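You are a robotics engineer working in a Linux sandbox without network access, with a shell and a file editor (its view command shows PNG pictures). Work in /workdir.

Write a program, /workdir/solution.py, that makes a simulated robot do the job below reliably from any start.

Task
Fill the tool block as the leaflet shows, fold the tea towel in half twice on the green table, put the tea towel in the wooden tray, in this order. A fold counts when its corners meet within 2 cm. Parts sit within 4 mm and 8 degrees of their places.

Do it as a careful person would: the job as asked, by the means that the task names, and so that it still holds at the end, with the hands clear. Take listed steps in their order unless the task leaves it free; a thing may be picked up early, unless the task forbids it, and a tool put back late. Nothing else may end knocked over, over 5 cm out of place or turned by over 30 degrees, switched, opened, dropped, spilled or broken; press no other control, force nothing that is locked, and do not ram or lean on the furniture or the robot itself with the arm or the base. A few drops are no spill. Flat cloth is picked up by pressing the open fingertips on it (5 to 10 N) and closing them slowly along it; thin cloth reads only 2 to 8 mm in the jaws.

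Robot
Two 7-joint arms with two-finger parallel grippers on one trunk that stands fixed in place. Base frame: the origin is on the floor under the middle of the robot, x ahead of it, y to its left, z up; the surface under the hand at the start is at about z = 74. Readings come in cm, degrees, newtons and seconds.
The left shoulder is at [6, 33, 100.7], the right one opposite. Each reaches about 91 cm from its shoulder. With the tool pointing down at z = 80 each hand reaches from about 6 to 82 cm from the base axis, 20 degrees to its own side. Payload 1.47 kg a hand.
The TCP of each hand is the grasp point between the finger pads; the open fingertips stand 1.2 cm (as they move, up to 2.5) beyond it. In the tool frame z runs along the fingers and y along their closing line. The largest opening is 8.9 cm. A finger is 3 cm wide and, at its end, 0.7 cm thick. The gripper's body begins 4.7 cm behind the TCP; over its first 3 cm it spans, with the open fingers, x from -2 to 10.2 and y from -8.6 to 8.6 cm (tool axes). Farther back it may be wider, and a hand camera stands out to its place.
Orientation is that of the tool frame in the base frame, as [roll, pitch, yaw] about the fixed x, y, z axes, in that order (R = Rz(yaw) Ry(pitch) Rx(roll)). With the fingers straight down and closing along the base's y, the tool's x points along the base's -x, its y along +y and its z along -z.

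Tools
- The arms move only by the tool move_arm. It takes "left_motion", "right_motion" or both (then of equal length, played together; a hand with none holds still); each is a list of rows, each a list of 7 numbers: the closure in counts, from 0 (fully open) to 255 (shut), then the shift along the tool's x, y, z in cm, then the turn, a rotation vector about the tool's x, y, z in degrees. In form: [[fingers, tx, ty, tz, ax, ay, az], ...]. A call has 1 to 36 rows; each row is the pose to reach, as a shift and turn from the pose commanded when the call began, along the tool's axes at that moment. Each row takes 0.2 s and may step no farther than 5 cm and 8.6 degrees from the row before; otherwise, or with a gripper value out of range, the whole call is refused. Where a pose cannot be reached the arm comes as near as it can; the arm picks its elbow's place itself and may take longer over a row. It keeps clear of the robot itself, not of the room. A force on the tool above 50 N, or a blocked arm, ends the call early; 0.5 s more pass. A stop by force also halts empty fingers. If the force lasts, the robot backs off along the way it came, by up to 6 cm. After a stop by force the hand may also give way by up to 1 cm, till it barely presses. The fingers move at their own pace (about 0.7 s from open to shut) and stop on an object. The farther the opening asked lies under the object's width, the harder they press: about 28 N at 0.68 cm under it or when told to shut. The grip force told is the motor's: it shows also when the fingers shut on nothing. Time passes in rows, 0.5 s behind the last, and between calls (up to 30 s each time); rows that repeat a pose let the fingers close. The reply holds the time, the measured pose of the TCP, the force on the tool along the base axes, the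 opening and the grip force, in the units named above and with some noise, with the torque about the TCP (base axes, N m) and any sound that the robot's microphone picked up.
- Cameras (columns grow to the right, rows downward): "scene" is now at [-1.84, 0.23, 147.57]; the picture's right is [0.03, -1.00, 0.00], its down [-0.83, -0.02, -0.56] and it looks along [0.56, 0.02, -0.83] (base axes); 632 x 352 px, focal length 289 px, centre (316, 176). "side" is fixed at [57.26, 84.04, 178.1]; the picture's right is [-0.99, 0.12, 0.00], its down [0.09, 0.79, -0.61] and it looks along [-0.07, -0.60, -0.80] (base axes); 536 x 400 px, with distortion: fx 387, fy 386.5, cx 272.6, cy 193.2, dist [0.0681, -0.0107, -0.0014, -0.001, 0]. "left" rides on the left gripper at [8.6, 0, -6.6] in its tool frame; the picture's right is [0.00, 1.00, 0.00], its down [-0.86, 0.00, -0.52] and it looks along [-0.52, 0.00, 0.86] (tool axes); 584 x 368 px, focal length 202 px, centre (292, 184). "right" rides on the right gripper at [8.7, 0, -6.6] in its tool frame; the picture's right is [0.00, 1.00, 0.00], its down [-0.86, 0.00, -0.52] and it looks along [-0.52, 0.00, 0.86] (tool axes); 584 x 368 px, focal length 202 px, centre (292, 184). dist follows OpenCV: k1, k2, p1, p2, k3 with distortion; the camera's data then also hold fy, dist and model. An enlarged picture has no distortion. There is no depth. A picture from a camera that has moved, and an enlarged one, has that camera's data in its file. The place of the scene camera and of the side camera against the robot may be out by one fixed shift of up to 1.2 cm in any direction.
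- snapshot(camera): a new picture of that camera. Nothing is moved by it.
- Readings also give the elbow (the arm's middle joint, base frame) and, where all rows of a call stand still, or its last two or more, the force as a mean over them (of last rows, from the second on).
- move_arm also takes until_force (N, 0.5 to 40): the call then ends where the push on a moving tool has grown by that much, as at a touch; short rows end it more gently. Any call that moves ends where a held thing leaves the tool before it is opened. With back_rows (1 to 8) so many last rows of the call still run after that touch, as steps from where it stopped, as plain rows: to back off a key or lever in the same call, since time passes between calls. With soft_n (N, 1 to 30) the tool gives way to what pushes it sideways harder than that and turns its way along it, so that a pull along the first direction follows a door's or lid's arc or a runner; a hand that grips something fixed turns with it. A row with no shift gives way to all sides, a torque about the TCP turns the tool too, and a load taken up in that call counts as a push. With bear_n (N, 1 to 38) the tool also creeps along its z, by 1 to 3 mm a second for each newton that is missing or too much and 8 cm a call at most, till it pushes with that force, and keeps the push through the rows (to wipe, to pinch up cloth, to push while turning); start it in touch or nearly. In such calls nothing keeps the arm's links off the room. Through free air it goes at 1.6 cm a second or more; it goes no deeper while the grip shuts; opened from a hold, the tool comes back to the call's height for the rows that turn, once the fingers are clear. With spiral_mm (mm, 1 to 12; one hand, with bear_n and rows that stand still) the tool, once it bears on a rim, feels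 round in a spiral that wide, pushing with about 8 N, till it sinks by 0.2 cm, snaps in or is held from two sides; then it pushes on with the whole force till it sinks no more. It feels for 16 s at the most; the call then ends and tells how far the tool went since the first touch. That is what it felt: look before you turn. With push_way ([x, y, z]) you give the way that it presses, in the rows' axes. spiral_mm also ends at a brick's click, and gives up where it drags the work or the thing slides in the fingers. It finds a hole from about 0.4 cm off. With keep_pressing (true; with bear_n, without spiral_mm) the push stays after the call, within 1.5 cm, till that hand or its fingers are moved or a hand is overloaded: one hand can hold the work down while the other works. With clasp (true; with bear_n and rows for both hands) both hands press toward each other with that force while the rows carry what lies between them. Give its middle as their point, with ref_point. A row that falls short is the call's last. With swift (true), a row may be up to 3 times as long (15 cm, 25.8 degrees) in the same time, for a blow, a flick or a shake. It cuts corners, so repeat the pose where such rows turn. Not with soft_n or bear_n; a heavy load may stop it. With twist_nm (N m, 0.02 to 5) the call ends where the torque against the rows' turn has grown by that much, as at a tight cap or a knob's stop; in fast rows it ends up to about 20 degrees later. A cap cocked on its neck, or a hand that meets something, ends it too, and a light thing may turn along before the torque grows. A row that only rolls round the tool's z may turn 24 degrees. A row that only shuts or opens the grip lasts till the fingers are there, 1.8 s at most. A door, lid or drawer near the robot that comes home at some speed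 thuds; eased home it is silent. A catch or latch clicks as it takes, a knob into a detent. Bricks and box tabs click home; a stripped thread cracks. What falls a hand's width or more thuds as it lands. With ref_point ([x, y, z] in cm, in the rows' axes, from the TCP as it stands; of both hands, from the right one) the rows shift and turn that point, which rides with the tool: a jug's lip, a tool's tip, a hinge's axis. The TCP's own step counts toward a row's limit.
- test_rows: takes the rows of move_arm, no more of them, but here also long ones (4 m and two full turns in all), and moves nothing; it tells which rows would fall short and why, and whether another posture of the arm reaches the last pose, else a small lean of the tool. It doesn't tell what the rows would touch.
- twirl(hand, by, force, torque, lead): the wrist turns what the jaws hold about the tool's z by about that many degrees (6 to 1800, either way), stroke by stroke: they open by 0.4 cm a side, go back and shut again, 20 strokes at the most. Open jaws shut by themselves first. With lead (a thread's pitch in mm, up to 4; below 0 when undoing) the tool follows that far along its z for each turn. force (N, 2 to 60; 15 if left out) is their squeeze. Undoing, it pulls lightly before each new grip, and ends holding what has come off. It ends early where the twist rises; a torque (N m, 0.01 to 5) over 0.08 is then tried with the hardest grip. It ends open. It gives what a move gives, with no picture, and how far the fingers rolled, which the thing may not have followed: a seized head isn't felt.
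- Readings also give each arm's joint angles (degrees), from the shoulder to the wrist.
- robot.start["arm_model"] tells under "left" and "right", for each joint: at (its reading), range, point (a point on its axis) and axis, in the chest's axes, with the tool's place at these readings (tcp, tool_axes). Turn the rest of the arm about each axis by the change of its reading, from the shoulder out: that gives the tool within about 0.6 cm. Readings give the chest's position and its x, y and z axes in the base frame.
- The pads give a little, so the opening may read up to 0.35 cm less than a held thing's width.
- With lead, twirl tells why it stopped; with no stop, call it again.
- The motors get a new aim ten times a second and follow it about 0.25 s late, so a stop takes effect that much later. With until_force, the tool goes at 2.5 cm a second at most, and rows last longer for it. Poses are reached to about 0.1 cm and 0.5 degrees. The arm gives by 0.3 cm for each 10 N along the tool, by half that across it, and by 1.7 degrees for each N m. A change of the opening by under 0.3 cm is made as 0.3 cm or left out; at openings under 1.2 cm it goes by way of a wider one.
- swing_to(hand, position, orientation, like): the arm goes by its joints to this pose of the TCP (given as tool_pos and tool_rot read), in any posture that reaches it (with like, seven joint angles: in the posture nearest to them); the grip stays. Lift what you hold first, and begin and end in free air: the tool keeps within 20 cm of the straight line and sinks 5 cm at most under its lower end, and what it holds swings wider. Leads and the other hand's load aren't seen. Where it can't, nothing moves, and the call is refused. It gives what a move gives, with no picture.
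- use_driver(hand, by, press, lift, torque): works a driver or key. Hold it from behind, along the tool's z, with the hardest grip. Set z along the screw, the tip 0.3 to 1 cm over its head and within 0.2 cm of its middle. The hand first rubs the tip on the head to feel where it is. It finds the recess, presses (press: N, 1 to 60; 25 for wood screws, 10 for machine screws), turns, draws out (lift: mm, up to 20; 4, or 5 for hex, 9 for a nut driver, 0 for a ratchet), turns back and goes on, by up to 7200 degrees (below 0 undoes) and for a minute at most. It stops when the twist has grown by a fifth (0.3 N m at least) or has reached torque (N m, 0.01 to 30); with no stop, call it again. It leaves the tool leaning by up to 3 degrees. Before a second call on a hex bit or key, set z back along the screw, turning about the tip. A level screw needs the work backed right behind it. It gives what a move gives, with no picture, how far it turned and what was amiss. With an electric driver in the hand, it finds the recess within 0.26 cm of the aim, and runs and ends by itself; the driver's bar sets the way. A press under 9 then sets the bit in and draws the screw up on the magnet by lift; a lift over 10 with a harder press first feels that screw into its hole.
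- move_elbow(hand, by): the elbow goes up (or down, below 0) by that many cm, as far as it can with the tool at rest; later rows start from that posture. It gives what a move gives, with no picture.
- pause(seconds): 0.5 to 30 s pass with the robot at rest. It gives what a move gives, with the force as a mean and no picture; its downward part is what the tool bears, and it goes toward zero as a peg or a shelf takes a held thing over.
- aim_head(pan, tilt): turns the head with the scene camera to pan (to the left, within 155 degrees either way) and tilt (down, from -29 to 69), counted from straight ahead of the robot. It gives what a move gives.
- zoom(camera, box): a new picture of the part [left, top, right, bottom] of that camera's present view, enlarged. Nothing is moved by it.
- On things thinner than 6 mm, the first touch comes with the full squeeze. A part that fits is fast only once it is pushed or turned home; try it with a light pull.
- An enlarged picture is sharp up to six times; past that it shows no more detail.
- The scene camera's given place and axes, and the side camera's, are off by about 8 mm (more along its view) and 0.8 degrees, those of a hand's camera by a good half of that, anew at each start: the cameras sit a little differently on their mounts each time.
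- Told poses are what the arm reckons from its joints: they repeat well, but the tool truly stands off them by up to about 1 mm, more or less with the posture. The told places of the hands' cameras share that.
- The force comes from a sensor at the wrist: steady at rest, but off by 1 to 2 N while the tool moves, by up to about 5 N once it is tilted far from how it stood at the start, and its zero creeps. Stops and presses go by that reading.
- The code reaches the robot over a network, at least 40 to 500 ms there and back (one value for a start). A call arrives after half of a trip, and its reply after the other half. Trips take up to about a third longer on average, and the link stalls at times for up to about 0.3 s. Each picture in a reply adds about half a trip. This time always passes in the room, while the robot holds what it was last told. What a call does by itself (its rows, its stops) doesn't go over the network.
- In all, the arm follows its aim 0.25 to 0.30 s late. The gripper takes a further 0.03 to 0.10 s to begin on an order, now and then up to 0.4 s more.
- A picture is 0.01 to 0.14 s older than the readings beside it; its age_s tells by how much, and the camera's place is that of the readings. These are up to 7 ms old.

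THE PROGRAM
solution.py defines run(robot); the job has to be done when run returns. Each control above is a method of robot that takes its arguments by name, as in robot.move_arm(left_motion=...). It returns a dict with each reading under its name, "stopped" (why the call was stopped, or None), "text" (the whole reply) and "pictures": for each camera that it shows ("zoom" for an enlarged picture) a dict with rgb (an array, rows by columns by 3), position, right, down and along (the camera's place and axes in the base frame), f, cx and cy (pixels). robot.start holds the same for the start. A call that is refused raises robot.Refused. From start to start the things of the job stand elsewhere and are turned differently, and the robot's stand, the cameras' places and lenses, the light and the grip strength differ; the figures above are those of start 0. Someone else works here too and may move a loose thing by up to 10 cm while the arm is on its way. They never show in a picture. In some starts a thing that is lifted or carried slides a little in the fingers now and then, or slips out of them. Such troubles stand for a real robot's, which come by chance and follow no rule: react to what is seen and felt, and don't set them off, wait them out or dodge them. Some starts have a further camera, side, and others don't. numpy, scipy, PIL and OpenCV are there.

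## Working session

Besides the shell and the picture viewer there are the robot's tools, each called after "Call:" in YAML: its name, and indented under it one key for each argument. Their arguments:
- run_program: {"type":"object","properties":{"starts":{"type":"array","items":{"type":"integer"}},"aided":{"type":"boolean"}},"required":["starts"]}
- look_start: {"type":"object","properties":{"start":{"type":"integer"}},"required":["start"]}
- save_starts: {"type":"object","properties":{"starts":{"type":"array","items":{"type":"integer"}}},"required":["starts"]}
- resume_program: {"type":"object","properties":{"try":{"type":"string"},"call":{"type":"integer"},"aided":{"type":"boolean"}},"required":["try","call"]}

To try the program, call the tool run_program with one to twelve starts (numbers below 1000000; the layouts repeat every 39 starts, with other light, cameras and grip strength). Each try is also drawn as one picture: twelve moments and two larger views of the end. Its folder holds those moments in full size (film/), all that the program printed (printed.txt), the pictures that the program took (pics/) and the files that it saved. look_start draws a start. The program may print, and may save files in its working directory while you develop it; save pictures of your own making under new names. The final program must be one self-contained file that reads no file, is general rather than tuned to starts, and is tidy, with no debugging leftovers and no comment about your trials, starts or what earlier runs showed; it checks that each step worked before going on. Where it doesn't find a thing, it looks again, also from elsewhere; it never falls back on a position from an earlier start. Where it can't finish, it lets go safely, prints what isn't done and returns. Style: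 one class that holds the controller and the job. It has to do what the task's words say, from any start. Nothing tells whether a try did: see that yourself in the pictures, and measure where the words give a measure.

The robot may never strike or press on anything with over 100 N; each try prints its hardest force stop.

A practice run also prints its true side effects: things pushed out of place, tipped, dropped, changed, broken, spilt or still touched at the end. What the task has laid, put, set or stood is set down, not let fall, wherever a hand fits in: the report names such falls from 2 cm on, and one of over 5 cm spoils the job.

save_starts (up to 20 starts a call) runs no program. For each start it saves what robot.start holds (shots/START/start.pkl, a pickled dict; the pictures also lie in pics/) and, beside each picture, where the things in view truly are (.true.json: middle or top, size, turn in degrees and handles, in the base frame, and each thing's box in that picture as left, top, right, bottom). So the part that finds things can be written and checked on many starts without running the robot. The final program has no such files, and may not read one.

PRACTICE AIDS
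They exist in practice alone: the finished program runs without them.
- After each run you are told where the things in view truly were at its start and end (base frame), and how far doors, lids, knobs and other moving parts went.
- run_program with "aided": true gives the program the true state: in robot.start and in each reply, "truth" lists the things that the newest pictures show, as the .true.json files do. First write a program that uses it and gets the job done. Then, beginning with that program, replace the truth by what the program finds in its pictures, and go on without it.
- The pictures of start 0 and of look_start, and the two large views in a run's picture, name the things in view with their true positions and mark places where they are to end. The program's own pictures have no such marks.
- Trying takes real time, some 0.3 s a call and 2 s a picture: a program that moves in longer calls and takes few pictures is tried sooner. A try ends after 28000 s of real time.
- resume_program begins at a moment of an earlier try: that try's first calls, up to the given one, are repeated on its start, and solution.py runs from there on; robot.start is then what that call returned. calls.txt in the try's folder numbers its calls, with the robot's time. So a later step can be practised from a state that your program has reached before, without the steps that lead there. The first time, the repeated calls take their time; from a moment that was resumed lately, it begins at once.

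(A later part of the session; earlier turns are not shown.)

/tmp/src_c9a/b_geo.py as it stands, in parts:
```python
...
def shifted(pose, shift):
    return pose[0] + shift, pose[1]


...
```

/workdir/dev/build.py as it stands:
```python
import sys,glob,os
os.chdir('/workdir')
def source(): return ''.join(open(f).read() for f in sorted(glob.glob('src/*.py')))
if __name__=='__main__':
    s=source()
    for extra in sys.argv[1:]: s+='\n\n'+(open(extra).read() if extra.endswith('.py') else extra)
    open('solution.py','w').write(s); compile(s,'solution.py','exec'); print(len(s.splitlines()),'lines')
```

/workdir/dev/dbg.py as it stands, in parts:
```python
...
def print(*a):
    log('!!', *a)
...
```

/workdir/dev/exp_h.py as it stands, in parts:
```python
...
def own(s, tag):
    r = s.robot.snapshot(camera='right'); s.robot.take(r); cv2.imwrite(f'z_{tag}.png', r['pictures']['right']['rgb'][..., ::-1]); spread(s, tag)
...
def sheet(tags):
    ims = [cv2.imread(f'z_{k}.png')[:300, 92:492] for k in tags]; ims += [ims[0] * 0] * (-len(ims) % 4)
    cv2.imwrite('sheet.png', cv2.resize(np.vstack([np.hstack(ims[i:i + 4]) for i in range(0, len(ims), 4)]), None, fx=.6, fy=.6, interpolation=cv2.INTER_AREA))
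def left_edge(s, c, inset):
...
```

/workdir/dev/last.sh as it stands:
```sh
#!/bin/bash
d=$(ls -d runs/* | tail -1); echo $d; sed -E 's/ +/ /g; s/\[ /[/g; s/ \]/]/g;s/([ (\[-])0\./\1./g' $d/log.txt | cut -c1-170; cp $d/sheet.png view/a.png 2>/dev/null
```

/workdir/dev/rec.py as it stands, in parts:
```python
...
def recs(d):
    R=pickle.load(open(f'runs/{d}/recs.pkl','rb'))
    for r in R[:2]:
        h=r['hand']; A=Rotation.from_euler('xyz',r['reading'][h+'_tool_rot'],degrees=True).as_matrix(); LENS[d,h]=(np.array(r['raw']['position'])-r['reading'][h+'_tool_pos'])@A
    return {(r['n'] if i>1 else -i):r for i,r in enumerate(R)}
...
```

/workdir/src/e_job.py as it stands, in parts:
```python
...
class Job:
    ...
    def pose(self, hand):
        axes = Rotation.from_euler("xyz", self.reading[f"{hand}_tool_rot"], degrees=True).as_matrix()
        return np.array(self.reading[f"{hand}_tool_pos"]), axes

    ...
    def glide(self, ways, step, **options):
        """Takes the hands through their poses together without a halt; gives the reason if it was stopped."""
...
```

View /workdir/view/a.png

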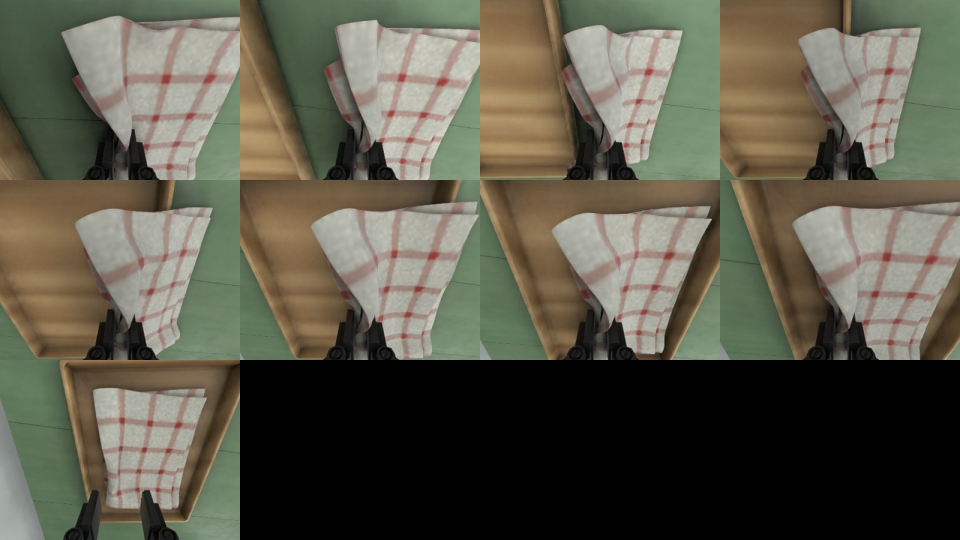

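```bash
cd /workdir; cat dev/exp_t2.py dev/tw.sh; python dev/build.py dev/dbg.py dev/exp_t2.py
```

```text
def MAIN(s):
    for h in HANDS: s.calibrate(h)
    for h in HANDS: s.note_furniture(s.picture(h, s.robot.start['pictures'][h]), h)
    t = s.robot.T; tb = t['green table_top']['top']; B = t['tool block']; W = t['wooden tray_top']
    s.remember('near edge', tb[0] - 39, .1); s.remember('right edge', tb[1] - 59, .1); s.remember('block', np.array([*B['centre'][:2], B['yaw'], 0]), 1)
    if 'tray' not in s.seen: s.remember('tray', np.array([*W['top'][:2], W['yaw'] + 90]), 100)
    if 'towel' not in s.seen: s.remember('towel', np.array([*t['tea towel']['centre'][:2], 90]), 100)
    s.put_towel_away()
#!/bin/bash
for d in runs/$1_*; do echo "== $d"; grep -e towel -e pinch -e aside -e '!!' -e stopped -e Error $d/log.txt | sed -E 's/^\[([0-9]+) p[0-9]+ t[0-9]+\]/\1/; s/ +/ /g; s/\[ /[/g; s/ \]/]/g;s/([ (\[-])0\./\1./g; s/towel folds/F/' | cut -c1-170; done
python - $1 <<'P'
import cv2,glob,sys,numpy as np
ims=[]
for d in sorted(glob.glob(f'runs/{sys.argv[1]}_*')):
    a=[cv2.imread(f'{d}/z_{k}.png') for k in 'ab']
    if a[1] is not None: ims.append(np.vstack([i[:260,112:512] for i in a]))
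if ims:
    ims+=[ims[0]*0]*(-len(ims)%3); cv2.imwrite('view/a.png',cv2.resize(np.vstack([np.hstack(ims[i:i+3]) for i in range(0,len(ims),3)]),None,fx=.8,fy=.8,interpolation=cv2.INTER_AREA))
P
2196 lines
```

Call:
run_program:
  starts: [15600,15601,15604,15610,15611,15619,15621,15631]
  aided: true

```text
start 15600: the program ran to its end; ended at 141 s after 62 calls; force stops 0; side effects: none; picture: runs/045_start15600/film.png
truly, at the start (base frame, cm): tool block middle [59.5, 33.7, 76.0], turned 89.0 degrees; little spade middle [41.1, 30.8, 74.7], turned -174.0 degrees; little rake middle [29.5, 25.2, 74.7], turned -180.0 degrees; little tamper middle [45.3, 33.1, 74.7], turned -180.0 degrees; little brush middle [35.3, 31.6, 74.7], turned 179.0 degrees; little dibber middle [50.7, 32.6, 74.7], turned 167.0 degrees; gravel vial middle [66.4, 6.8, 77.0], turned 146.0 degrees; sand vial middle [83.0, -2.7, 77.0], turned 166.0 degrees; charcoal vial middle [67.6, -9.2, 77.0], turned -148.0 degrees; chalk vial middle [84.6, 5.7, 77.0], turned 20.0 degrees; bark vial middle [64.5, 16.8, 77.0], turned -86.0 degrees; tea towel middle [42.8, -4.6, 74.1], its own corners [[28.8, -25.6, 74.1], [56.9, -24.7, 74.1], [56.2, 15.5, 74.1], [28.1, 14.7, 74.1]], 100% lying open; green table top [66.5, 0.0, 74.0], turned 90.0 degrees; wooden tray top [58.4, -40.9, 74.5], turned 70.0 degrees
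truly, at the end (base frame, cm): tool block middle [59.5, 33.7, 76.0], turned 89.0 degrees; little spade middle [41.1, 30.8, 74.7], turned -174.0 degrees; little rake middle [29.5, 25.2, 74.7], turned -180.0 degrees; little tamper middle [45.3, 33.1, 74.7], turned -180.0 degrees; little brush middle [35.3, 31.6, 74.7], turned 179.0 degrees; little dibber middle [50.7, 32.6, 74.7], turned 167.0 degrees; gravel vial middle [66.4, 6.8, 77.0], turned 146.0 degrees; sand vial middle [83.0, -2.7, 77.0], turned 166.0 degrees; charcoal vial middle [70.6, -9.4, 77.0], turned -105.0 degrees; chalk vial middle [84.6, 5.7, 77.0], turned 20.0 degrees; bark vial middle [64.5, 16.8, 77.0], turned -86.0 degrees; tea towel middle [57.7, -40.5, 75.0], its own corners [[51.5, -30.7, 74.6], [51.8, -31.2, 74.8], [50.6, -30.6, 74.9], [50.4, -31.7, 75.6]], 27% lying open; green table top [66.5, 0.0, 74.0], turned 90.0 degrees; wooden tray top [58.4, -40.9, 74.5], turned 70.0 degrees; wooden tray middle [58.4, -40.9, 75.4], turned -110.0 degrees; folded yellow t-shirt middle [51.5, 76.8, 77.1], turned -89.0 degrees

start 15601: the program ran to its end; ended at 156 s after 76 calls; force stops 0; side effects: none; picture: runs/045_start15601/film.png
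truly, at the start (base frame, cm): tool block middle [61.5, 37.5, 76.0], turned -90.0 degrees; little spade middle [40.7, 29.3, 74.7], turned 171.0 degrees; little rake middle [31.8, 28.1, 74.7], turned 173.0 degrees; little tamper middle [45.3, 33.1, 74.7], turned -180.0 degrees; little brush middle [36.1, 31.4, 74.7], turned -180.0 degrees; little dibber middle [50.0, 26.7, 74.7], turned 167.0 degrees; gravel vial middle [78.3, -8.0, 77.0], turned -59.0 degrees; sand vial middle [63.2, -1.7, 77.0], turned -170.0 degrees; charcoal vial middle [73.3, -16.1, 77.0], turned 92.0 degrees; chalk vial middle [69.7, 6.3, 77.0], turned 8.0 degrees; bark vial middle [69.9, -1.0, 77.0], turned 100.0 degrees; tea towel middle [43.7, -1.8, 74.1], its own corners [[27.3, -21.0, 74.1], [55.3, -23.5, 74.1], [59.4, 16.6, 74.1], [31.4, 19.1, 74.1]], 100% lying open; green table top [66.5, 0.0, 74.0], turned 90.0 degrees; wooden tray top [46.1, -38.9, 74.5], turned 99.0 degrees; wooden tray middle [46.1, -38.9, 75.4], turned -81.0 degrees; tool block leaflet middle [78.3, 31.2, 87.3], turned -90.0 degrees
truly, at the end (base frame, cm): tool block middle [61.5, 37.5, 76.0], turned -90.0 degrees; little spade middle [40.7, 29.3, 74.7], turned 171.0 degrees; little rake middle [31.8, 28.1, 74.7], turned 173.0 degrees; little tamper middle [45.3, 33.1, 74.7], turned -180.0 degrees; little brush middle [36.1, 31.4, 74.7], turned -180.0 degrees; little dibber middle [50.0, 26.7, 74.7], turned 167.0 degrees; gravel vial middle [78.3, -8.0, 77.0], turned -59.0 degrees; sand vial middle [63.2, -1.7, 77.0], turned -170.0 degrees; charcoal vial middle [73.3, -16.1, 77.0], turned 92.0 degrees; chalk vial middle [69.7, 6.3, 77.0], turned 8.0 degrees; bark vial middle [69.9, -1.0, 77.0], turned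 100.0 degrees; tea towel middle [42.5, -33.7, 75.9], its own corners [[32.3, -19.5, 74.9], [34.2, -20.4, 75.1], [34.4, -34.5, 74.6], [35.9, -34.0, 75.3]], 31% lying open; green table top [66.5, 0.0, 74.0], turned 90.0 degrees; wooden tray top [46.1, -38.9, 74.5], turned 99.0 degrees; wooden tray middle [46.1, -38.9, 75.4], turned -81.0 degrees; folded yellow t-shirt middle [51.5, 76.8, 77.1], turned -89.0 degrees

start 15604: the program ran to its end; ended at 237 s after 83 calls; force stops 0; side effects: none; picture: runs/045_start15604/film.png
truly, at the start (base frame, cm): tool block middle [54.5, 37.8, 76.0], turned 87.0 degrees; little spade middle [34.8, 27.3, 74.7], turned -178.0 degrees; little rake middle [26.6, 23.7, 74.7], turned 172.0 degrees; little tamper middle [40.1, 21.5, 74.7], turned -173.0 degrees; little brush middle [31.1, 26.4, 74.7], turned -180.0 degrees; little dibber middle [45.2, 22.4, 74.7], turned -173.0 degrees; gravel vial middle [67.9, 1.4, 77.0], turned -177.0 degrees; sand vial middle [57.4, -9.7, 77.0], turned -55.0 degrees; charcoal vial middle [62.7, -11.6, 77.0], turned -173.0 degrees; chalk vial middle [59.9, 7.2, 77.0], turned 33.0 degrees; bark vial middle [61.5, -2.4, 77.0], turned -97.0 degrees; tea towel middle [37.3, -9.1, 74.1], its own corners [[23.1, -30.0, 74.1], [51.3, -29.3, 74.1], [50.8, 10.9, 74.1], [22.7, 10.3, 74.1]], 100% lying open; green table top [61.5, -5.0, 74.0], turned 90.0 degrees; wooden tray top [39.9, -47.5, 74.5], turned 107.0 degrees; wooden tray middle [39.9, -47.5, 75.4], turned -73.0 degrees; tool block leaflet middle [76.2, 30.0, 87.3], turned -85.0 degrees
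truly, at the end (base frame, cm): tool block middle [54.5, 37.8, 76.0], turned 87.0 degrees; little spade middle [34.8, 27.3, 74.7], turned -178.0 degrees; little rake middle [26.6, 23.7, 74.7], turned 172.0 degrees; little tamper middle [40.1, 21.5, 74.7], turned -173.0 degrees; little brush middle [31.1, 26.4, 74.7], turned -180.0 degrees; little dibber middle [45.2, 22.4, 74.7], turned -173.0 degrees; gravel vial middle [67.9, 1.4, 77.0], turned -177.0 degrees; sand vial middle [57.4, -9.7, 77.0], turned -55.0 degrees; charcoal vial middle [62.7, -11.6, 77.0], turned -173.0 degrees; chalk vial middle [59.9, 7.2, 77.0], turned 33.0 degrees; bark vial middle [61.5, -2.4, 77.0], turned -97.0 degrees; tea towel middle [35.2, -27.3, 75.6], its own corners [[25.5, -28.0, 74.6], [25.8, -27.9, 74.7], [25.0, -27.5, 74.6], [25.2, -25.2, 74.7]], 22% lying open; green table top [61.5, -5.0, 74.0], turned 90.0 degrees; wooden tray top [34.8, -30.2, 74.5], turned 98.0 degrees; wooden tray middle [34.8, -30.2, 75.4], turned -82.0 degrees; folded yellow t-shirt middle [46.5, 71.8, 77.1], turned -89.0 degrees

start 15610: the program ran to its end; ended at 173 s after 64 calls; force stops 0; side effects: none; picture: runs/045_start15610/film.png
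truly, at the start (base frame, cm): tool block middle [58.4, 25.4, 76.0], turned -86.0 degrees; little spade middle [40.5, 24.9, 74.7], turned -175.0 degrees; little rake middle [30.4, 25.9, 74.7], turned -173.0 degrees; little tamper middle [45.3, 23.1, 74.7], turned -180.0 degrees; little brush middle [35.7, 23.7, 74.7], turned -178.0 degrees; little dibber middle [49.5, 17.4, 74.7], turned -171.0 degrees; gravel vial middle [61.7, -5.4, 77.0], turned -170.0 degrees; sand vial middle [76.2, -5.6, 77.0], turned -76.0 degrees; charcoal vial middle [79.6, -18.9, 77.0], turned -17.0 degrees; chalk vial middle [73.9, -18.1, 77.0], turned -21.0 degrees; bark vial middle [65.0, 5.0, 77.0], turned -136.0 degrees; tea towel middle [42.8, -14.1, 74.1], its own corners [[27.4, -34.1, 74.1], [55.6, -35.1, 74.1], [57.5, 5.1, 74.1], [29.4, 6.1, 74.1]], 100% lying open; green table top [66.5, -10.0, 74.0], turned 90.0 degrees; wooden tray top [57.1, -48.0, 74.5], turned 105.0 degrees; wooden tray middle [57.1, -48.0, 75.4], turned -75.0 degrees
truly, at the end (base frame, cm): tool block middle [58.4, 25.4, 76.0], turned -86.0 degrees; little spade middle [40.5, 24.9, 74.7], turned -175.0 degrees; little rake middle [30.4, 25.9, 74.7], turned -173.0 degrees; little tamper middle [45.3, 23.1, 74.7], turned -180.0 degrees; little brush middle [35.7, 23.7, 74.7], turned -178.0 degrees; little dibber middle [49.5, 17.4, 74.7], turned -171.0 degrees; gravel vial middle [61.7, -5.4, 77.0], turned -170.0 degrees; sand vial middle [76.2, -5.6, 77.0], turned -76.0 degrees; charcoal vial middle [79.6, -18.9, 77.0], turned -17.0 degrees; chalk vial middle [73.9, -18.1, 77.0], turned -21.0 degrees; bark vial middle [65.0, 5.0, 77.0], turned -136.0 degrees; tea towel middle [56.2, -47.5, 75.0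], its own corners [[45.2, -43.7, 74.6], [45.6, -43.7, 74.8], [44.9, -43.8, 74.9], [45.1, -44.3, 75.6]], 26% lying open; green table top [66.5, -10.0, 74.0], turned 90.0 degrees; wooden tray top [57.1, -48.0, 74.5], turned 105.0 degrees; wooden tray middle [57.1, -48.0, 75.4], turned -75.0 degrees; folded yellow t-shirt middle [51.5, 66.8, 77.1], turned -89.0 degrees

start 15611: the program ran to its end; ended at 157 s after 60 calls; force stops 0; side effects: none; picture: runs/045_start15611/film.png
truly, at the start (base frame, cm): tool block middle [61.7, 39.0, 76.0], turned 101.0 degrees; little spade middle [40.5, 30.6, 74.7], turned -180.0 degrees; little rake middle [30.1, 37.2, 74.7], turned -176.0 degrees; little tamper middle [44.3, 29.8, 74.7], turned -177.0 degrees; little brush middle [35.9, 29.7, 74.7], turned -179.0 degrees; little dibber middle [51.8, 31.9, 74.7], turned -177.0 degrees; gravel vial middle [64.1, 1.5, 77.0], turned -94.0 degrees; sand vial middle [65.2, -19.1, 77.0], turned -141.0 degrees; charcoal vial middle [79.8, -10.1, 77.0], turned -64.0 degrees; chalk vial middle [69.9, -1.9, 77.0], turned -22.0 degrees; bark vial middle [67.7, 16.5, 77.0], turned -131.0 degrees; tea towel middle [44.1, -1.5, 74.1], its own corners [[29.5, -22.1, 74.1], [57.6, -22.0, 74.1], [58.1, 18.2, 74.1], [29.9, 18.2, 74.1]], 100% lying open; green table top [66.5, 0.0, 74.0], turned 90.0 degrees; wooden tray top [45.1, -39.1, 74.5], turned 111.0 degrees; tool block leaflet middle [81.5, 31.7, 87.3], turned -90.0 degrees; wooden tray middle [45.1, -39.1, 75.4], turned -69.0 degrees
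truly, at the end (base frame, cm): tool block middle [61.7, 39.0, 76.0], turned 101.0 degrees; little spade middle [40.5, 30.6, 74.7], turned -180.0 degrees; little rake middle [30.1, 37.2, 74.7], turned -176.0 degrees; little tamper middle [44.3, 29.8, 74.7], turned -177.0 degrees; little brush middle [35.9, 29.7, 74.7], turned -179.0 degrees; little dibber middle [51.8, 31.9, 74.7], turned -177.0 degrees; gravel vial middle [64.1, 1.5, 77.0], turned -94.0 degrees; sand vial middle [65.2, -19.1, 77.0], turned -141.0 degrees; charcoal vial middle [79.8, -10.1, 77.0], turned -64.0 degrees; chalk vial middle [69.9, -1.9, 77.0], turned -22.0 degrees; bark vial middle [67.7, 16.5, 77.0], turned -131.0 degrees; tea towel middle [44.5, -39.5, 75.1], its own corners [[33.2, -37.3, 74.6], [33.6, -38.3, 74.8], [32.4, -38.6, 74.8], [33.3, -37.7, 75.2]], 27% lying open; green table top [66.5, 0.0, 74.0], turned 90.0 degrees; wooden tray top [45.1, -39.1, 74.5], turned 111.0 degrees; wooden tray middle [45.1, -39.1, 75.4], turned -69.0 degrees; folded yellow t-shirt middle [51.5, 76.8, 77.1], turned -89.0 degrees

start 15619: the program ran to its end; ended at 148 s after 58 calls; force stops 0; side effects: none; picture: runs/045_start15619/film.png
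truly, at the start (base frame, cm): tool block middle [56.0, 37.7, 76.0], turned 77.0 degrees; little spade middle [35.4, 29.0, 74.7], turned 179.0 degrees; little rake middle [26.2, 29.4, 74.7], turned 173.0 degrees; little tamper middle [39.8, 33.1, 74.7], turned 177.0 degrees; little brush middle [31.4, 27.9, 74.7], turned 177.0 degrees; little dibber middle [44.8, 30.7, 74.7], turned 171.0 degrees; gravel vial middle [59.6, 6.2, 77.0], turned -90.0 degrees; sand vial middle [55.7, -17.0, 77.0], turned 14.0 degrees; charcoal vial middle [57.1, -10.1, 77.0], turned 66.0 degrees; chalk vial middle [69.0, -0.8, 77.0], turned -44.0 degrees; bark vial middle [59.9, -0.4, 77.0], turned -65.0 degrees; tea towel middle [37.8, -9.8, 74.1], its own corners [[23.0, -30.3, 74.1], [51.2, -30.4, 74.1], [51.9, 9.8, 74.1], [23.8, 10.0, 74.1]], 100% lying open; green table top [61.5, -5.0, 74.0], turned 90.0 degrees; wooden tray top [45.0, -46.7, 74.5], turned 107.0 degrees
truly, at the end (base frame, cm): tool block middle [56.0, 37.7, 76.0], turned 77.0 degrees; little spade middle [35.4, 29.0, 74.7], turned 179.0 degrees; little rake middle [26.2, 29.4, 74.7], turned 173.0 degrees; little tamper middle [39.8, 33.1, 74.7], turned 177.0 degrees; little brush middle [31.4, 27.9, 74.7], turned 177.0 degrees; little dibber middle [44.8, 30.7, 74.7], turned 171.0 degrees; gravel vial middle [59.6, 6.2, 77.0], turned -90.0 degrees; sand vial middle [55.9, -17.0, 77.0], turned 14.0 degrees; charcoal vial middle [57.1, -10.1, 77.0], turned 66.0 degrees; chalk vial middle [69.0, -0.8, 77.0], turned -44.0 degrees; bark vial middle [59.9, -0.4, 77.0], turned -65.0 degrees; tea towel middle [44.5, -45.7, 75.1], its own corners [[33.7, -42.5, 74.6], [33.9, -42.7, 74.8], [33.1, -42.1, 74.9],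 [32.8, -43.6, 75.5]], 27% lying open; green table top [61.5, -5.0, 74.0], turned 90.0 degrees; wooden tray top [45.0, -46.7, 74.5], turned 107.0 degrees; wooden tray middle [45.0, -46.7, 75.4], turned -73.0 degrees; folded yellow t-shirt middle [46.5, 71.8, 77.1], turned -89.0 degrees

start 15621: the program ran to its end; ended at 164 s after 64 calls; force stops 0; side effects: none; picture: runs/045_start15621/film.png
truly, at the start (base frame, cm): tool block middle [58.6, 27.5, 76.0], turned -85.0 degrees; little spade middle [40.1, 30.1, 74.7], turned -177.0 degrees; little rake middle [30.9, 32.2, 74.7], turned -178.0 degrees; little tamper middle [45.3, 31.7, 74.7], turned 179.0 degrees; little brush middle [36.1, 26.4, 74.7], turned -180.0 degrees; little dibber middle [49.4, 26.8, 74.7], turned -177.0 degrees; gravel vial middle [72.2, 6.2, 77.0], turned -147.0 degrees; sand vial middle [66.0, 3.1, 77.0], turned -88.0 degrees; charcoal vial middle [72.3, -1.3, 77.0], turned 81.0 degrees; chalk vial middle [62.8, -9.8, 77.0], turned 0.0 degrees; bark vial middle [65.4, -2.4, 77.0], turned -53.0 degrees; tea towel middle [44.7, -8.4, 74.1], its own corners [[29.9, -28.8, 74.1], [58.0, -29.1, 74.1], [58.9, 11.2, 74.1], [30.7, 11.4, 74.1]], 100% lying open; green table top [66.5, -5.0, 74.0], turned 90.0 degrees; wooden tray top [56.5, -43.7, 74.5], turned 86.0 degrees; wooden tray middle [56.5, -43.7, 75.4], turned -94.0 degrees
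truly, at the end (base frame, cm): tool block middle [58.6, 27.5, 76.0], turned -85.0 degrees; little spade middle [40.1, 30.1, 74.7], turned -177.0 degrees; little rake middle [30.9, 32.2, 74.7], turned -178.0 degrees; little tamper middle [45.3, 31.7, 74.7], turned 179.0 degrees; little brush middle [36.1, 26.4, 74.7], turned -180.0 degrees; little dibber middle [49.4, 26.8, 74.7], turned -177.0 degrees; gravel vial middle [72.2, 6.2, 77.0], turned -147.0 degrees; sand vial middle [66.0, 3.1, 77.0], turned -88.0 degrees; charcoal vial middle [72.3, -1.3, 77.0], turned 81.0 degrees; chalk vial middle [62.8, -9.8, 77.0], turned 0.0 degrees; bark vial middle [65.4, -2.4, 77.0], turned -53.0 degrees; tea towel middle [55.9, -43.0, 75.0], its own corners [[46.7, -36.0, 74.6], [46.9, -36.4, 74.8], [46.2, -36.2, 74.9], [45.6, -37.4, 75.6]], 27% lying open; green table top [66.5, -5.0, 74.0], turned 90.0 degrees; wooden tray top [56.5, -43.7, 74.5], turned 86.0 degrees; wooden tray middle [56.5, -43.7, 75.4], turned -94.0 degrees; folded yellow t-shirt middle [51.5, 71.8, 77.1], turned -89.0 degrees

start 15631: the program ran to its end; ended at 152 s after 62 calls; force stops 0; side effects: none; picture: runs/045_start15631/film.png
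truly, at the start (base frame, cm): tool block middle [56.7, 27.6, 76.0], turned -86.0 degrees; little spade middle [36.3, 23.6, 74.7], turned -178.0 degrees; little rake middle [25.8, 26.4, 74.7], turned 170.0 degrees; little tamper middle [41.8, 18.1, 74.7], turned 173.0 degrees; little brush middle [31.5, 24.3, 74.7], turned 175.0 degrees; little dibber middle [46.9, 26.0, 74.7], turned 179.0 degrees; gravel vial middle [61.7, -0.4, 77.0], turned -83.0 degrees; sand vial middle [56.6, -10.2, 77.0], turned 167.0 degrees; charcoal vial middle [57.9, -15.8, 77.0], turned 168.0 degrees; chalk vial middle [75.0, -10.1, 77.0], turned -41.0 degrees; bark vial middle [67.8, -5.2, 77.0], turned -10.0 degrees; tea towel middle [38.1, -13.9, 74.1], its own corners [[24.5, -35.2, 74.1], [52.5, -33.8, 74.1], [51.1, 6.5, 74.1], [23.0, 5.1, 74.1]], 100% lying open; green table top [61.5, -10.0, 74.0], turned 90.0 degrees; wooden tray top [49.6, -47.1, 74.5], turned 90.0 degrees; wooden tray middle [49.6, -47.1, 75.4], turned -90.0 degrees; tool block leaflet middle [77.8, 25.1, 87.3], turned -98.0 degrees
truly, at the end (base frame, cm): tool block middle [56.7, 27.6, 76.0], turned -86.0 degrees; little spade middle [36.3, 23.6, 74.7], turned -178.0 degrees; little rake middle [25.8, 26.4, 74.7], turned 170.0 degrees; little tamper middle [41.8, 18.1, 74.7], turned 173.0 degrees; little brush middle [31.5, 24.3, 74.7], turned 175.0 degrees; little dibber middle [46.9, 26.0, 74.7], turned 179.0 degrees; gravel vial middle [61.7, -0.4, 77.0], turned -83.0 degrees; sand vial middle [56.6, -10.2, 77.0], turned 167.0 degrees; charcoal vial middle [57.9, -15.8, 77.0], turned 168.0 degrees; chalk vial middle [75.0, -10.1, 77.0], turned -41.0 degrees; bark vial middle [67.8, -5.2, 77.0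], turned -10.0 degrees; tea towel middle [49.6, -46.8, 75.0], its own corners [[40.4, -39.8, 74.6], [40.6, -40.2, 74.8], [40.1, -39.6, 74.9], [41.1, -39.7, 75.6]], 27% lying open; green table top [61.5, -10.0, 74.0], turned 90.0 degrees; wooden tray top [49.6, -47.1, 74.5], turned 90.0 degrees; wooden tray middle [49.6, -47.1, 75.4], turned -90.0 degrees; folded yellow t-shirt middle [46.5, 66.8, 77.1], turned -89.0 degrees
```

```bash
cd /workdir; for d in runs/045*; do echo $d; grep -vE "drawn|folds 0|END|left the tool" $d/log.txt | head -16 | sed -E 's/ +/ /g; s/\[ /[/g; s/ \]/]/g;s/([ (\[-])0\./\1./g; s/\[[0-9]+ p[0-9]+ t[0-9]+\] //; s/towel folds/F/; s/sides \[[^]]*\]//' | cut -c1-130; done
```

```text
runs/045_start15600
pinch [1.0, 1.0] [.25, .25]
F 1  err [.1 .4 -.3 -.1] miss [.1 .5 .9] [-.6 -.2 .5]
pinch [.41] [.72]
F 2  miss [. .4 .2] [-.4 -1. .3] [.3 -.9 1.3] MAX 1.73 tray err [.5 -.1 .] off [27.9 -16.1]
 [40] truth moved charcoal vial [67.6, -9.2, 77.0] -> [70.6, -9.4, 77.0] -105.0 0
F 2  miss [.4 -.1 .2] [-.7 .7 .3] [-.8 . 1.2] MAX 1.57 tray err [.1 .1 .] off [-.9 -22.4]
pinch [-.45, -.28, .09, -.51] [.72]
F 2  miss [.37 .45 .2] [.21 -.88 .3] [1.32 -.69 1.] MAX 1.79 tray err [.1 .1 .] off [.8 -.1]
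runs/045_start15601
pinch [1.0, .97] [.24, .24]
F 1  err [.1 .5 -.1 -.1] miss [.2 .5 .9] [-.5 -.3 .6]
pinch [.31] [.72]
F 2  miss [.1 .3 .2] [-.5 -.8 .3] [. .1 1.2] MAX 1.37 tray err [.2 -. -.6] off [3.9 -27.4]
F 2  miss [.4 . .2] [-.9 .2 .3] [.2 .3 1.2] MAX 1.42 tray err [-. -. -.6] off [-.7 -22.1]
swing right [1. 2. -. -. -1. -1. 1.]
pinch [.03, .02, .22] [1.04]
F 2  miss [1.9 -.9 .2] [2.1 -15. -.3] [3.6 -14.5 .4] MAX 15.15 tray err [-. .2 -.6] off [2.7 -5.7]
!! Trying again: the towel lies askew.
F 2  miss [1.9 -.9 .2] [2.1 -15. -.3] [3.6 -14.5 .4] MAX 15.15 tray err [.2 -. -1.6] off [2.7 -5.7]
!! Trying again: the towel lies askew.
F 2  miss [1.9 -.9 .2] [2.1 -15. -.3] [3.6 -14.5 .4] MAX 15.15 tray err [-. .2 -1.6] off [2.7 -5.7]
!! Trying again: the towel lies askew.
F 2  miss [1.9 -.9 .2] [2.1 -15. -.3] [3.6 -14.5 .4] MAX 15.15 tray err [.2 .2 -.6] off [2.7 -5.7]
!! Trying again: the towel lies askew.
F 2  miss [1.9 -.9 .2] [2.1 -15. -.3] [3.6 -14.5 .4] MAX 15.15 tray err [.2 -. -1.6] off [2.7 -5.7]
runs/045_start15604
pinch [1.0, .82] [.28, .28]
F 1  err [-.1 .4 -.2 -.1] miss [. .5 .5] [-.4 -.2 .8]
pinch [.4] [.81]
F 2  miss [. .4 .2] [-.4 -.7 .3] [. .3 1.3] MAX 1.47 tray err [.2 . -.3] off [-4.6 -27.]
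swing right [1. . -1. -. -. . .]
F 2  miss [.4 .1 .2] [-.7 .1 .3] [.3 .1 1.3] MAX 1.41 tray err [.2 . -.3] off [-1.2 -22.]
swing right [2. 1. -1. . -1. -1. 2.]
pinch [-.23, .09, .12] [1.12]
F 2  miss [.56 .46 .2] [.27 -.5 .3] [.1 1.01 .9] MAX 1.64 tray err [.2 . -.3] off [-.1 -.1]
swing right [-. . . . . -. -.]
 [71] truth moved wooden tray [39.9, -47.5, 75.4] -> [34.8, -30.2, 75.4] -82.0 0
F 2  miss [-.06 .31 .1] [-.56 -.43 .] [-2.81 .09 .1] MAX 2.82 tray err [.5 -3.7 1.7] off [-.8 -2.8]
!! Trying again: the towel lies askew.
swing right [-2. 1. 2. . 1. -. -1.]
!! Trying again: the right hand has no clear way.
swing right [-2. 1. 2. . 1. -. -1.]
runs/045_start15610
pinch [1.0, 1.0] [.27, .27]
F 1  err [.4 .7 -.4 .2] miss [.1 .4 .4] [-.7 -.2 .6]
swing right [-3. -1. 4. . -1. -. 1.]
pinch [-.35, .87] [.68]
F 2  miss [.1 .3 .2] [. -.3 .3] [.5 -.5 1.3] MAX 1.48 tray err [.1 .2 .1] off [12.9 -27.3]
swing right [-2. 1. 1. . 1. -1. -2.]
F 2  miss [.4 . .2] [-.2 -.1 .3] [-.2 -.7 1.3] MAX 1.49 tray err [.1 .2 .1] off [-.3 -22.4]
swing right [1. 1. -. . -1. -1. 1.]
pinch [.35] [.92]
F 2  miss [.1 .39 .2] [.02 -.32 .3] [.55 -.25 1.] MAX 1.17 tray err [.3 .2 .1] off [.7 -.7]
runs/045_start15611
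swing left [-7. -. 7. . -. -. .]
pinch [.88, 1.0] [.24, .24]
F 1  err [-. .1 -.3 -.4] miss [.3 .4 .8] [-.6 -.5 .3]
pinch [.22] [.77]
F 2  miss [.2 .4 .2] [-.2 -.8 .1] [.1 -.1 1.2] MAX 1.34 tray err [-.1 -.3 .] off [-2.3 -27.5]
F 2  miss [.4 -.1 .2] [-.8 -.2 .1] [-.1 . 1.1] MAX 1.24 tray err [-.1 -.3 .] off [-3. -21.7]
swing right [1. 1. -. -. -1. -1. 1.]
pinch [.18] [.53]
F 2  miss [1.08 .02 .2] [.93 -1.21 .2] [.41 -.05 .6] MAX 1.54 tray err [-.1 -.1 .] off [.7 .2]
runs/045_start15619
pinch [1.0, .98] [.24, .24]
F 1  err [. .6 -.6 .1] miss [.2 .3 .3] [-.7 -.4 .3]
pinch [.17] [.69]
F 2  miss [.2 .3 .2] [-1.1 -.3 .2] [.1 -1.1 1.2] MAX 1.75 tray err [.3 -. .1] off [.9 -26.8]
F 2  miss [.3 -.1 .2] [-.7 .9 .2] [-.9 -.5 1.2] MAX 1.73 tray err [.3 .2 .1] off [-.2 -21.6]
swing right [-3. 3. 1. -. 2. 2. -3.]
pinch [.38] [1.32]
F 2  miss [.25 .13 .2] [-.56 -.46 .3] [.79 -1.18 .9] MAX 1.68 tray err [.3 .2 .1] off [.2 -1.1]
runs/045_start15621
swing right [1. . -1. -. . . -.]
pinch [1.0, .93] [.25, .25]
F 1  err [.1 .8 -.5 .3] miss [.2 .3 .2] [-.8 -.5 .4]
pinch [.32] [.67]
F 2  miss [.3 .3 .2] [-.6 -.2 .3] [.6 -.9 1.3] MAX 1.71 tray err [.9 .4 -.2] off [19.8 -22.8]
F 2  miss [.3 -.3 .2] [-.1 .6 .3] [-.7 -.6 1.2] MAX 1.62 tray err [.5 .4 -.2] off [-1. -22.5]
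pinch [-.33, -.16, -.15, -.45] [.87]
F 2  miss [.39 .23 .2] [.23 -.48 .3] [1.47 -1. 1.] MAX 2.04 tray err [.3 .4 -.2] off [.6 -.7]
runs/045_start15631
pinch [1.0, 1.0] [.24, .24]
F 1  err [.1 .5 -.3 .] miss [.4 .3 .7] [-.6 -.5 .4]
pinch [.36] [.72]
F 2  miss [.4 .2 .2] [-.3 -.4 .3] [.2 .4 1.3] MAX 1.37 tray err [.3 .1 .] off [12.7 -22.3]
F 2  miss [.3 -.3 .2] [-.4 .3 .3] [.5 -.1 1.3] MAX 1.40 tray err [.1 .1 .] off [-.5 -22.]
swing right [1. 1. . -. -1. -1. 1.]
pinch [-.03, -.05, .27] [.89]
F 2  miss [.4 .2 .2] [-.2 -.3 .3] [-.1 .7 1.] MAX 1.22 tray err [-.1 .1 .] off [. -.3]
```

```bash
cd /workdir; grep -E "folds 2|pinch|stopped" runs/045_start15604/log.txt | head -9 | cut -c1-90;  grep -E "folds 2|pinch|stopped" runs/045_start15601/log.txt | head -7 | cut -c1-90; python - <<'E'
import pickle,cv2,numpy as np
ims=[]
for d,ks in(('045_start15604',None),('045_start15601',None)):
    R=pickle.load(open(f'runs/{d}/recs.pkl','rb')); print([r['n'] for r in R])
    for k in ((10,11) if '604' in d else (9,10)):
        ims.append(cv2.imdecode(R[k]['raw']['rgb'],1)[...,::-1])
cv2.imwrite('view/a.png',np.vstack([np.hstack(ims[:2]),np.hstack(ims[2:])]))
E
```

```text
[14 p4 t42]  pinch [1.0, 0.82] [0.28, 0.28]
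[28 p6 t88]  pinch [0.4] [0.81]
[35 p7 t109] towel folds 2 sides [14.5 20.8 14.8 20.8] miss [0.  0.4 0.2] [-0.4 -0.7  0.3]
   [43] stopped: stopped in row 3 (right hand): the held thing left the tool; the commande
[47 p9 t138] towel folds 2 sides [20.3 14.6 21.  14.2] miss [0.4 0.1 0.2] [-0.7  0.1  0.3]
[58 p10 t169]  pinch [-0.23, 0.09, 0.12] [1.12]
[64 p11 t184] towel folds 2 sides [19.8 16.3 21.3 13.9] miss [0.56 0.46 0.2 ] [ 0.27 -0.5 
   [72] stopped: stopped in row 3 (right hand): the held thing left the tool; the commande
[76 p13 t218] towel folds 2 sides [16.6 11.1 20.  12.4] miss [-0.06  0.31  0.1 ] [-0.56 -0
[14 p4 t28]  pinch [1.0, 0.97] [0.24, 0.24]
[28 p6 t63]  pinch [0.31] [0.72]
[35 p7 t82] towel folds 2 sides [14.4 21.1 14.6 20.9] miss [0.1 0.3 0.2] [-0.5 -0.8  0.3] 
   [41] stopped: stopped in row 3 (right hand): the held thing left the tool; the commande
[45 p9 t101] towel folds 2 sides [20.7 14.4 21.2 14.2] miss [0.4 0.  0.2] [-0.9  0.2  0.3]
[56 p10 t128]  pinch [0.03, 0.02, 0.22] [1.04]
[62 p11 t140] towel folds 2 sides [16.  20.  11.2 29. ] miss [ 1.9 -0.9  0.2] [  2.1 -15. 
[4, 4, 8, 11, 23, 25, 35, 39, 47, 51, 64, 68, 76]
[4, 4, 8, 11, 23, 25, 35, 37, 45, 49, 62, 64, 66, 68, 70, 72, 74, 76]
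```

View /workdir/view/a.png

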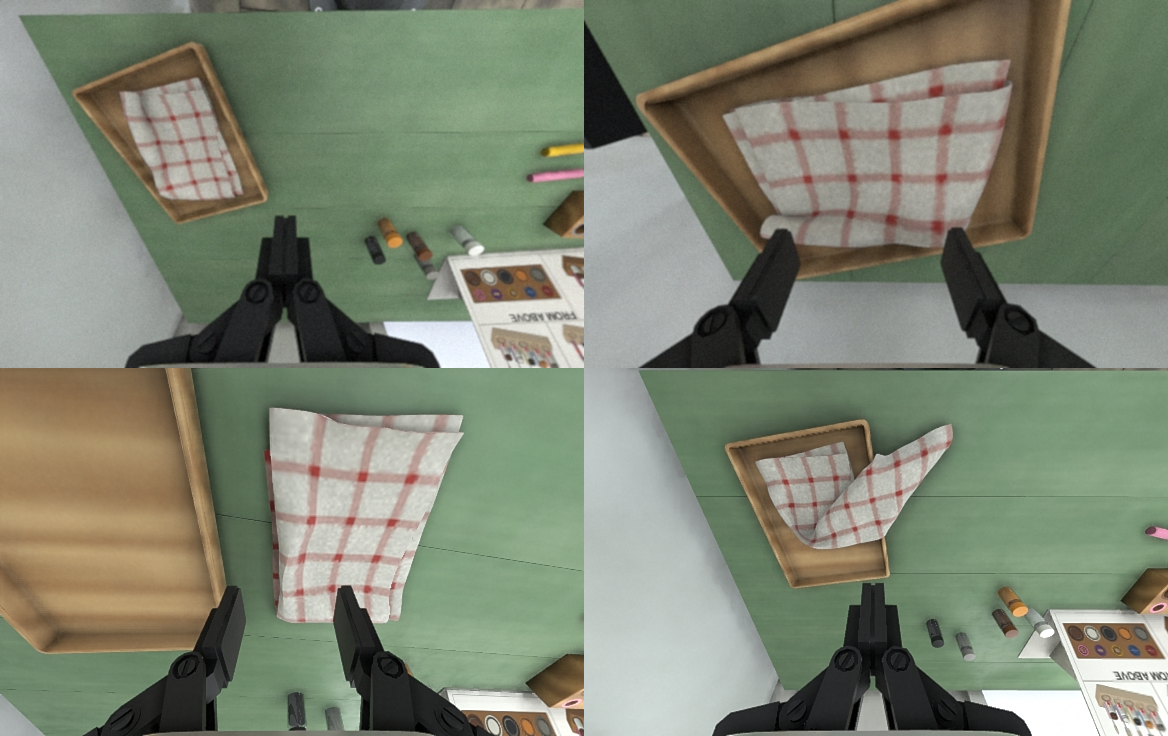

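```bash
cd /workdir; cat > dev/exp_p.py <<'E'
def MAIN(s):
    s.opening['right'] = 0; own(s, 'pinch'); p = s.pose('right')
    r = s.robot.zoom(camera='right', box=[192, 130, 392, 290]); cv2.imwrite('z_zoom.png', cv2.resize(r['pictures']['zoom']['rgb'][..., ::-1], (584, 368)))
    for k, (b, h) in enumerate(((1, 1.5), (2.2, 3.5), (5.5, 6))):
        s.glide({'right': [shifted(p, h * Z - b * p[1][:, 1])]}, 1.5); own(s, f'{k}')
    sheet(['pinch', 'zoom', 0, 1, 2])
E
sed -i 's/fx=.6, fy=.6/fx=.75, fy=.75/' dev/exp_h.py; python dev/build.py dev/dbg.py dev/exp_h.py dev/exp_p.py dev/resume.py
```

```text
2239 lines
```

Call:
resume_program:
  try: "045_start15601"
  call: 56
  aided: true

```text
start 15601: the program ran to its end; ended at 135 s after 10 calls; force stops 0; side effects: tea towel is still touched; picture: runs/046_start15601/film.png
truly, at the start (base frame, cm): tool block middle [61.5, 37.5, 76.0], turned -90.0 degrees; little spade middle [40.7, 29.3, 74.7], turned 171.0 degrees; little rake middle [31.8, 28.1, 74.7], turned 173.0 degrees; little tamper middle [45.3, 33.1, 74.7], turned -180.0 degrees; little brush middle [36.1, 31.4, 74.7], turned -180.0 degrees; little dibber middle [50.0, 26.7, 74.7], turned 167.0 degrees; gravel vial middle [78.3, -8.0, 77.0], turned -59.0 degrees; sand vial middle [63.2, -1.7, 77.0], turned -170.0 degrees; charcoal vial middle [73.3, -16.1, 77.0], turned 92.0 degrees; chalk vial middle [69.7, 6.3, 77.0], turned 8.0 degrees; bark vial middle [69.9, -1.0, 77.0], turned 100.0 degrees; tea towel middle [43.7, -1.8, 74.1], its own corners [[27.3, -21.0, 74.1], [55.3, -23.5, 74.1], [59.4, 16.6, 74.1], [31.4, 19.1, 74.1]], 100% lying open; green table top [66.5, 0.0, 74.0], turned 90.0 degrees; wooden tray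 top [46.1, -38.9, 74.5], turned 99.0 degrees; wooden tray middle [46.1, -38.9, 75.4], turned -81.0 degrees; tool block leaflet middle [78.3, 31.2, 87.3], turned -90.0 degrees
truly, at the end (base frame, cm): tool block middle [61.5, 37.5, 76.0], turned -90.0 degrees; little spade middle [40.7, 29.3, 74.7], turned 171.0 degrees; little rake middle [31.8, 28.1, 74.7], turned 173.0 degrees; little tamper middle [45.3, 33.1, 74.7], turned -180.0 degrees; little brush middle [36.1, 31.4, 74.7], turned -180.0 degrees; little dibber middle [50.0, 26.7, 74.7], turned 167.0 degrees; gravel vial middle [78.3, -8.0, 77.0], turned -59.0 degrees; sand vial middle [63.2, -1.7, 77.0], turned -170.0 degrees; charcoal vial middle [73.3, -16.1, 77.0], turned 92.0 degrees; chalk vial middle [69.7, 6.3, 77.0], turned 8.0 degrees; bark vial middle [69.9, -1.0, 77.0], turned 100.0 degrees; tea towel middle [44.2, -22.0, 76.2], its own corners [[35.0, -12.9, 74.1], [35.3, -13.2, 74.6], [33.9, -20.5, 74.5], [35.7, -19.9, 74.7]], 25% lying open; green table top [66.5, 0.0, 74.0], turned 90.0 degrees; wooden tray top [46.1, -38.9, 74.5], turned 99.0 degrees; wooden tray middle [46.1, -38.9, 75.4], turned -81.0 degrees; folded yellow t-shirt middle [51.5, 76.8, 77.1], turned -89.0 degrees
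```

```bash
cd /workdir; dev/last.sh
```

```text
runs/046_start15601
pinch w 1.04 h .2 yaw 101 (9.7 9.3 .1) | (-.3 -.3 .2) (.3 .9 .9) (.3 -.1 .9) MAX 1.42
0 w .24 h .8 yaw 101 (10.7 8.9 .1) | (-.3 -.4 .2) (-.4 .9 .8) (-.2 -1.1 1.1) MAX 2.01
1 w .24 h 3.5 yaw 101 (12.0 8.9 .1) | (-.2 -.4 .4) (-2.9 1.3 .3) (-2.6 -.6 .7) MAX 3.20
2 w .24 h 5.7 yaw 101 (15.3 7.2 .1) | (-.4 -.2 .5) (-7.4 2.5 .4) (-7.0 .6 .6) MAX 7.79
[8 p5 t134] END real 42 cpu 1
```

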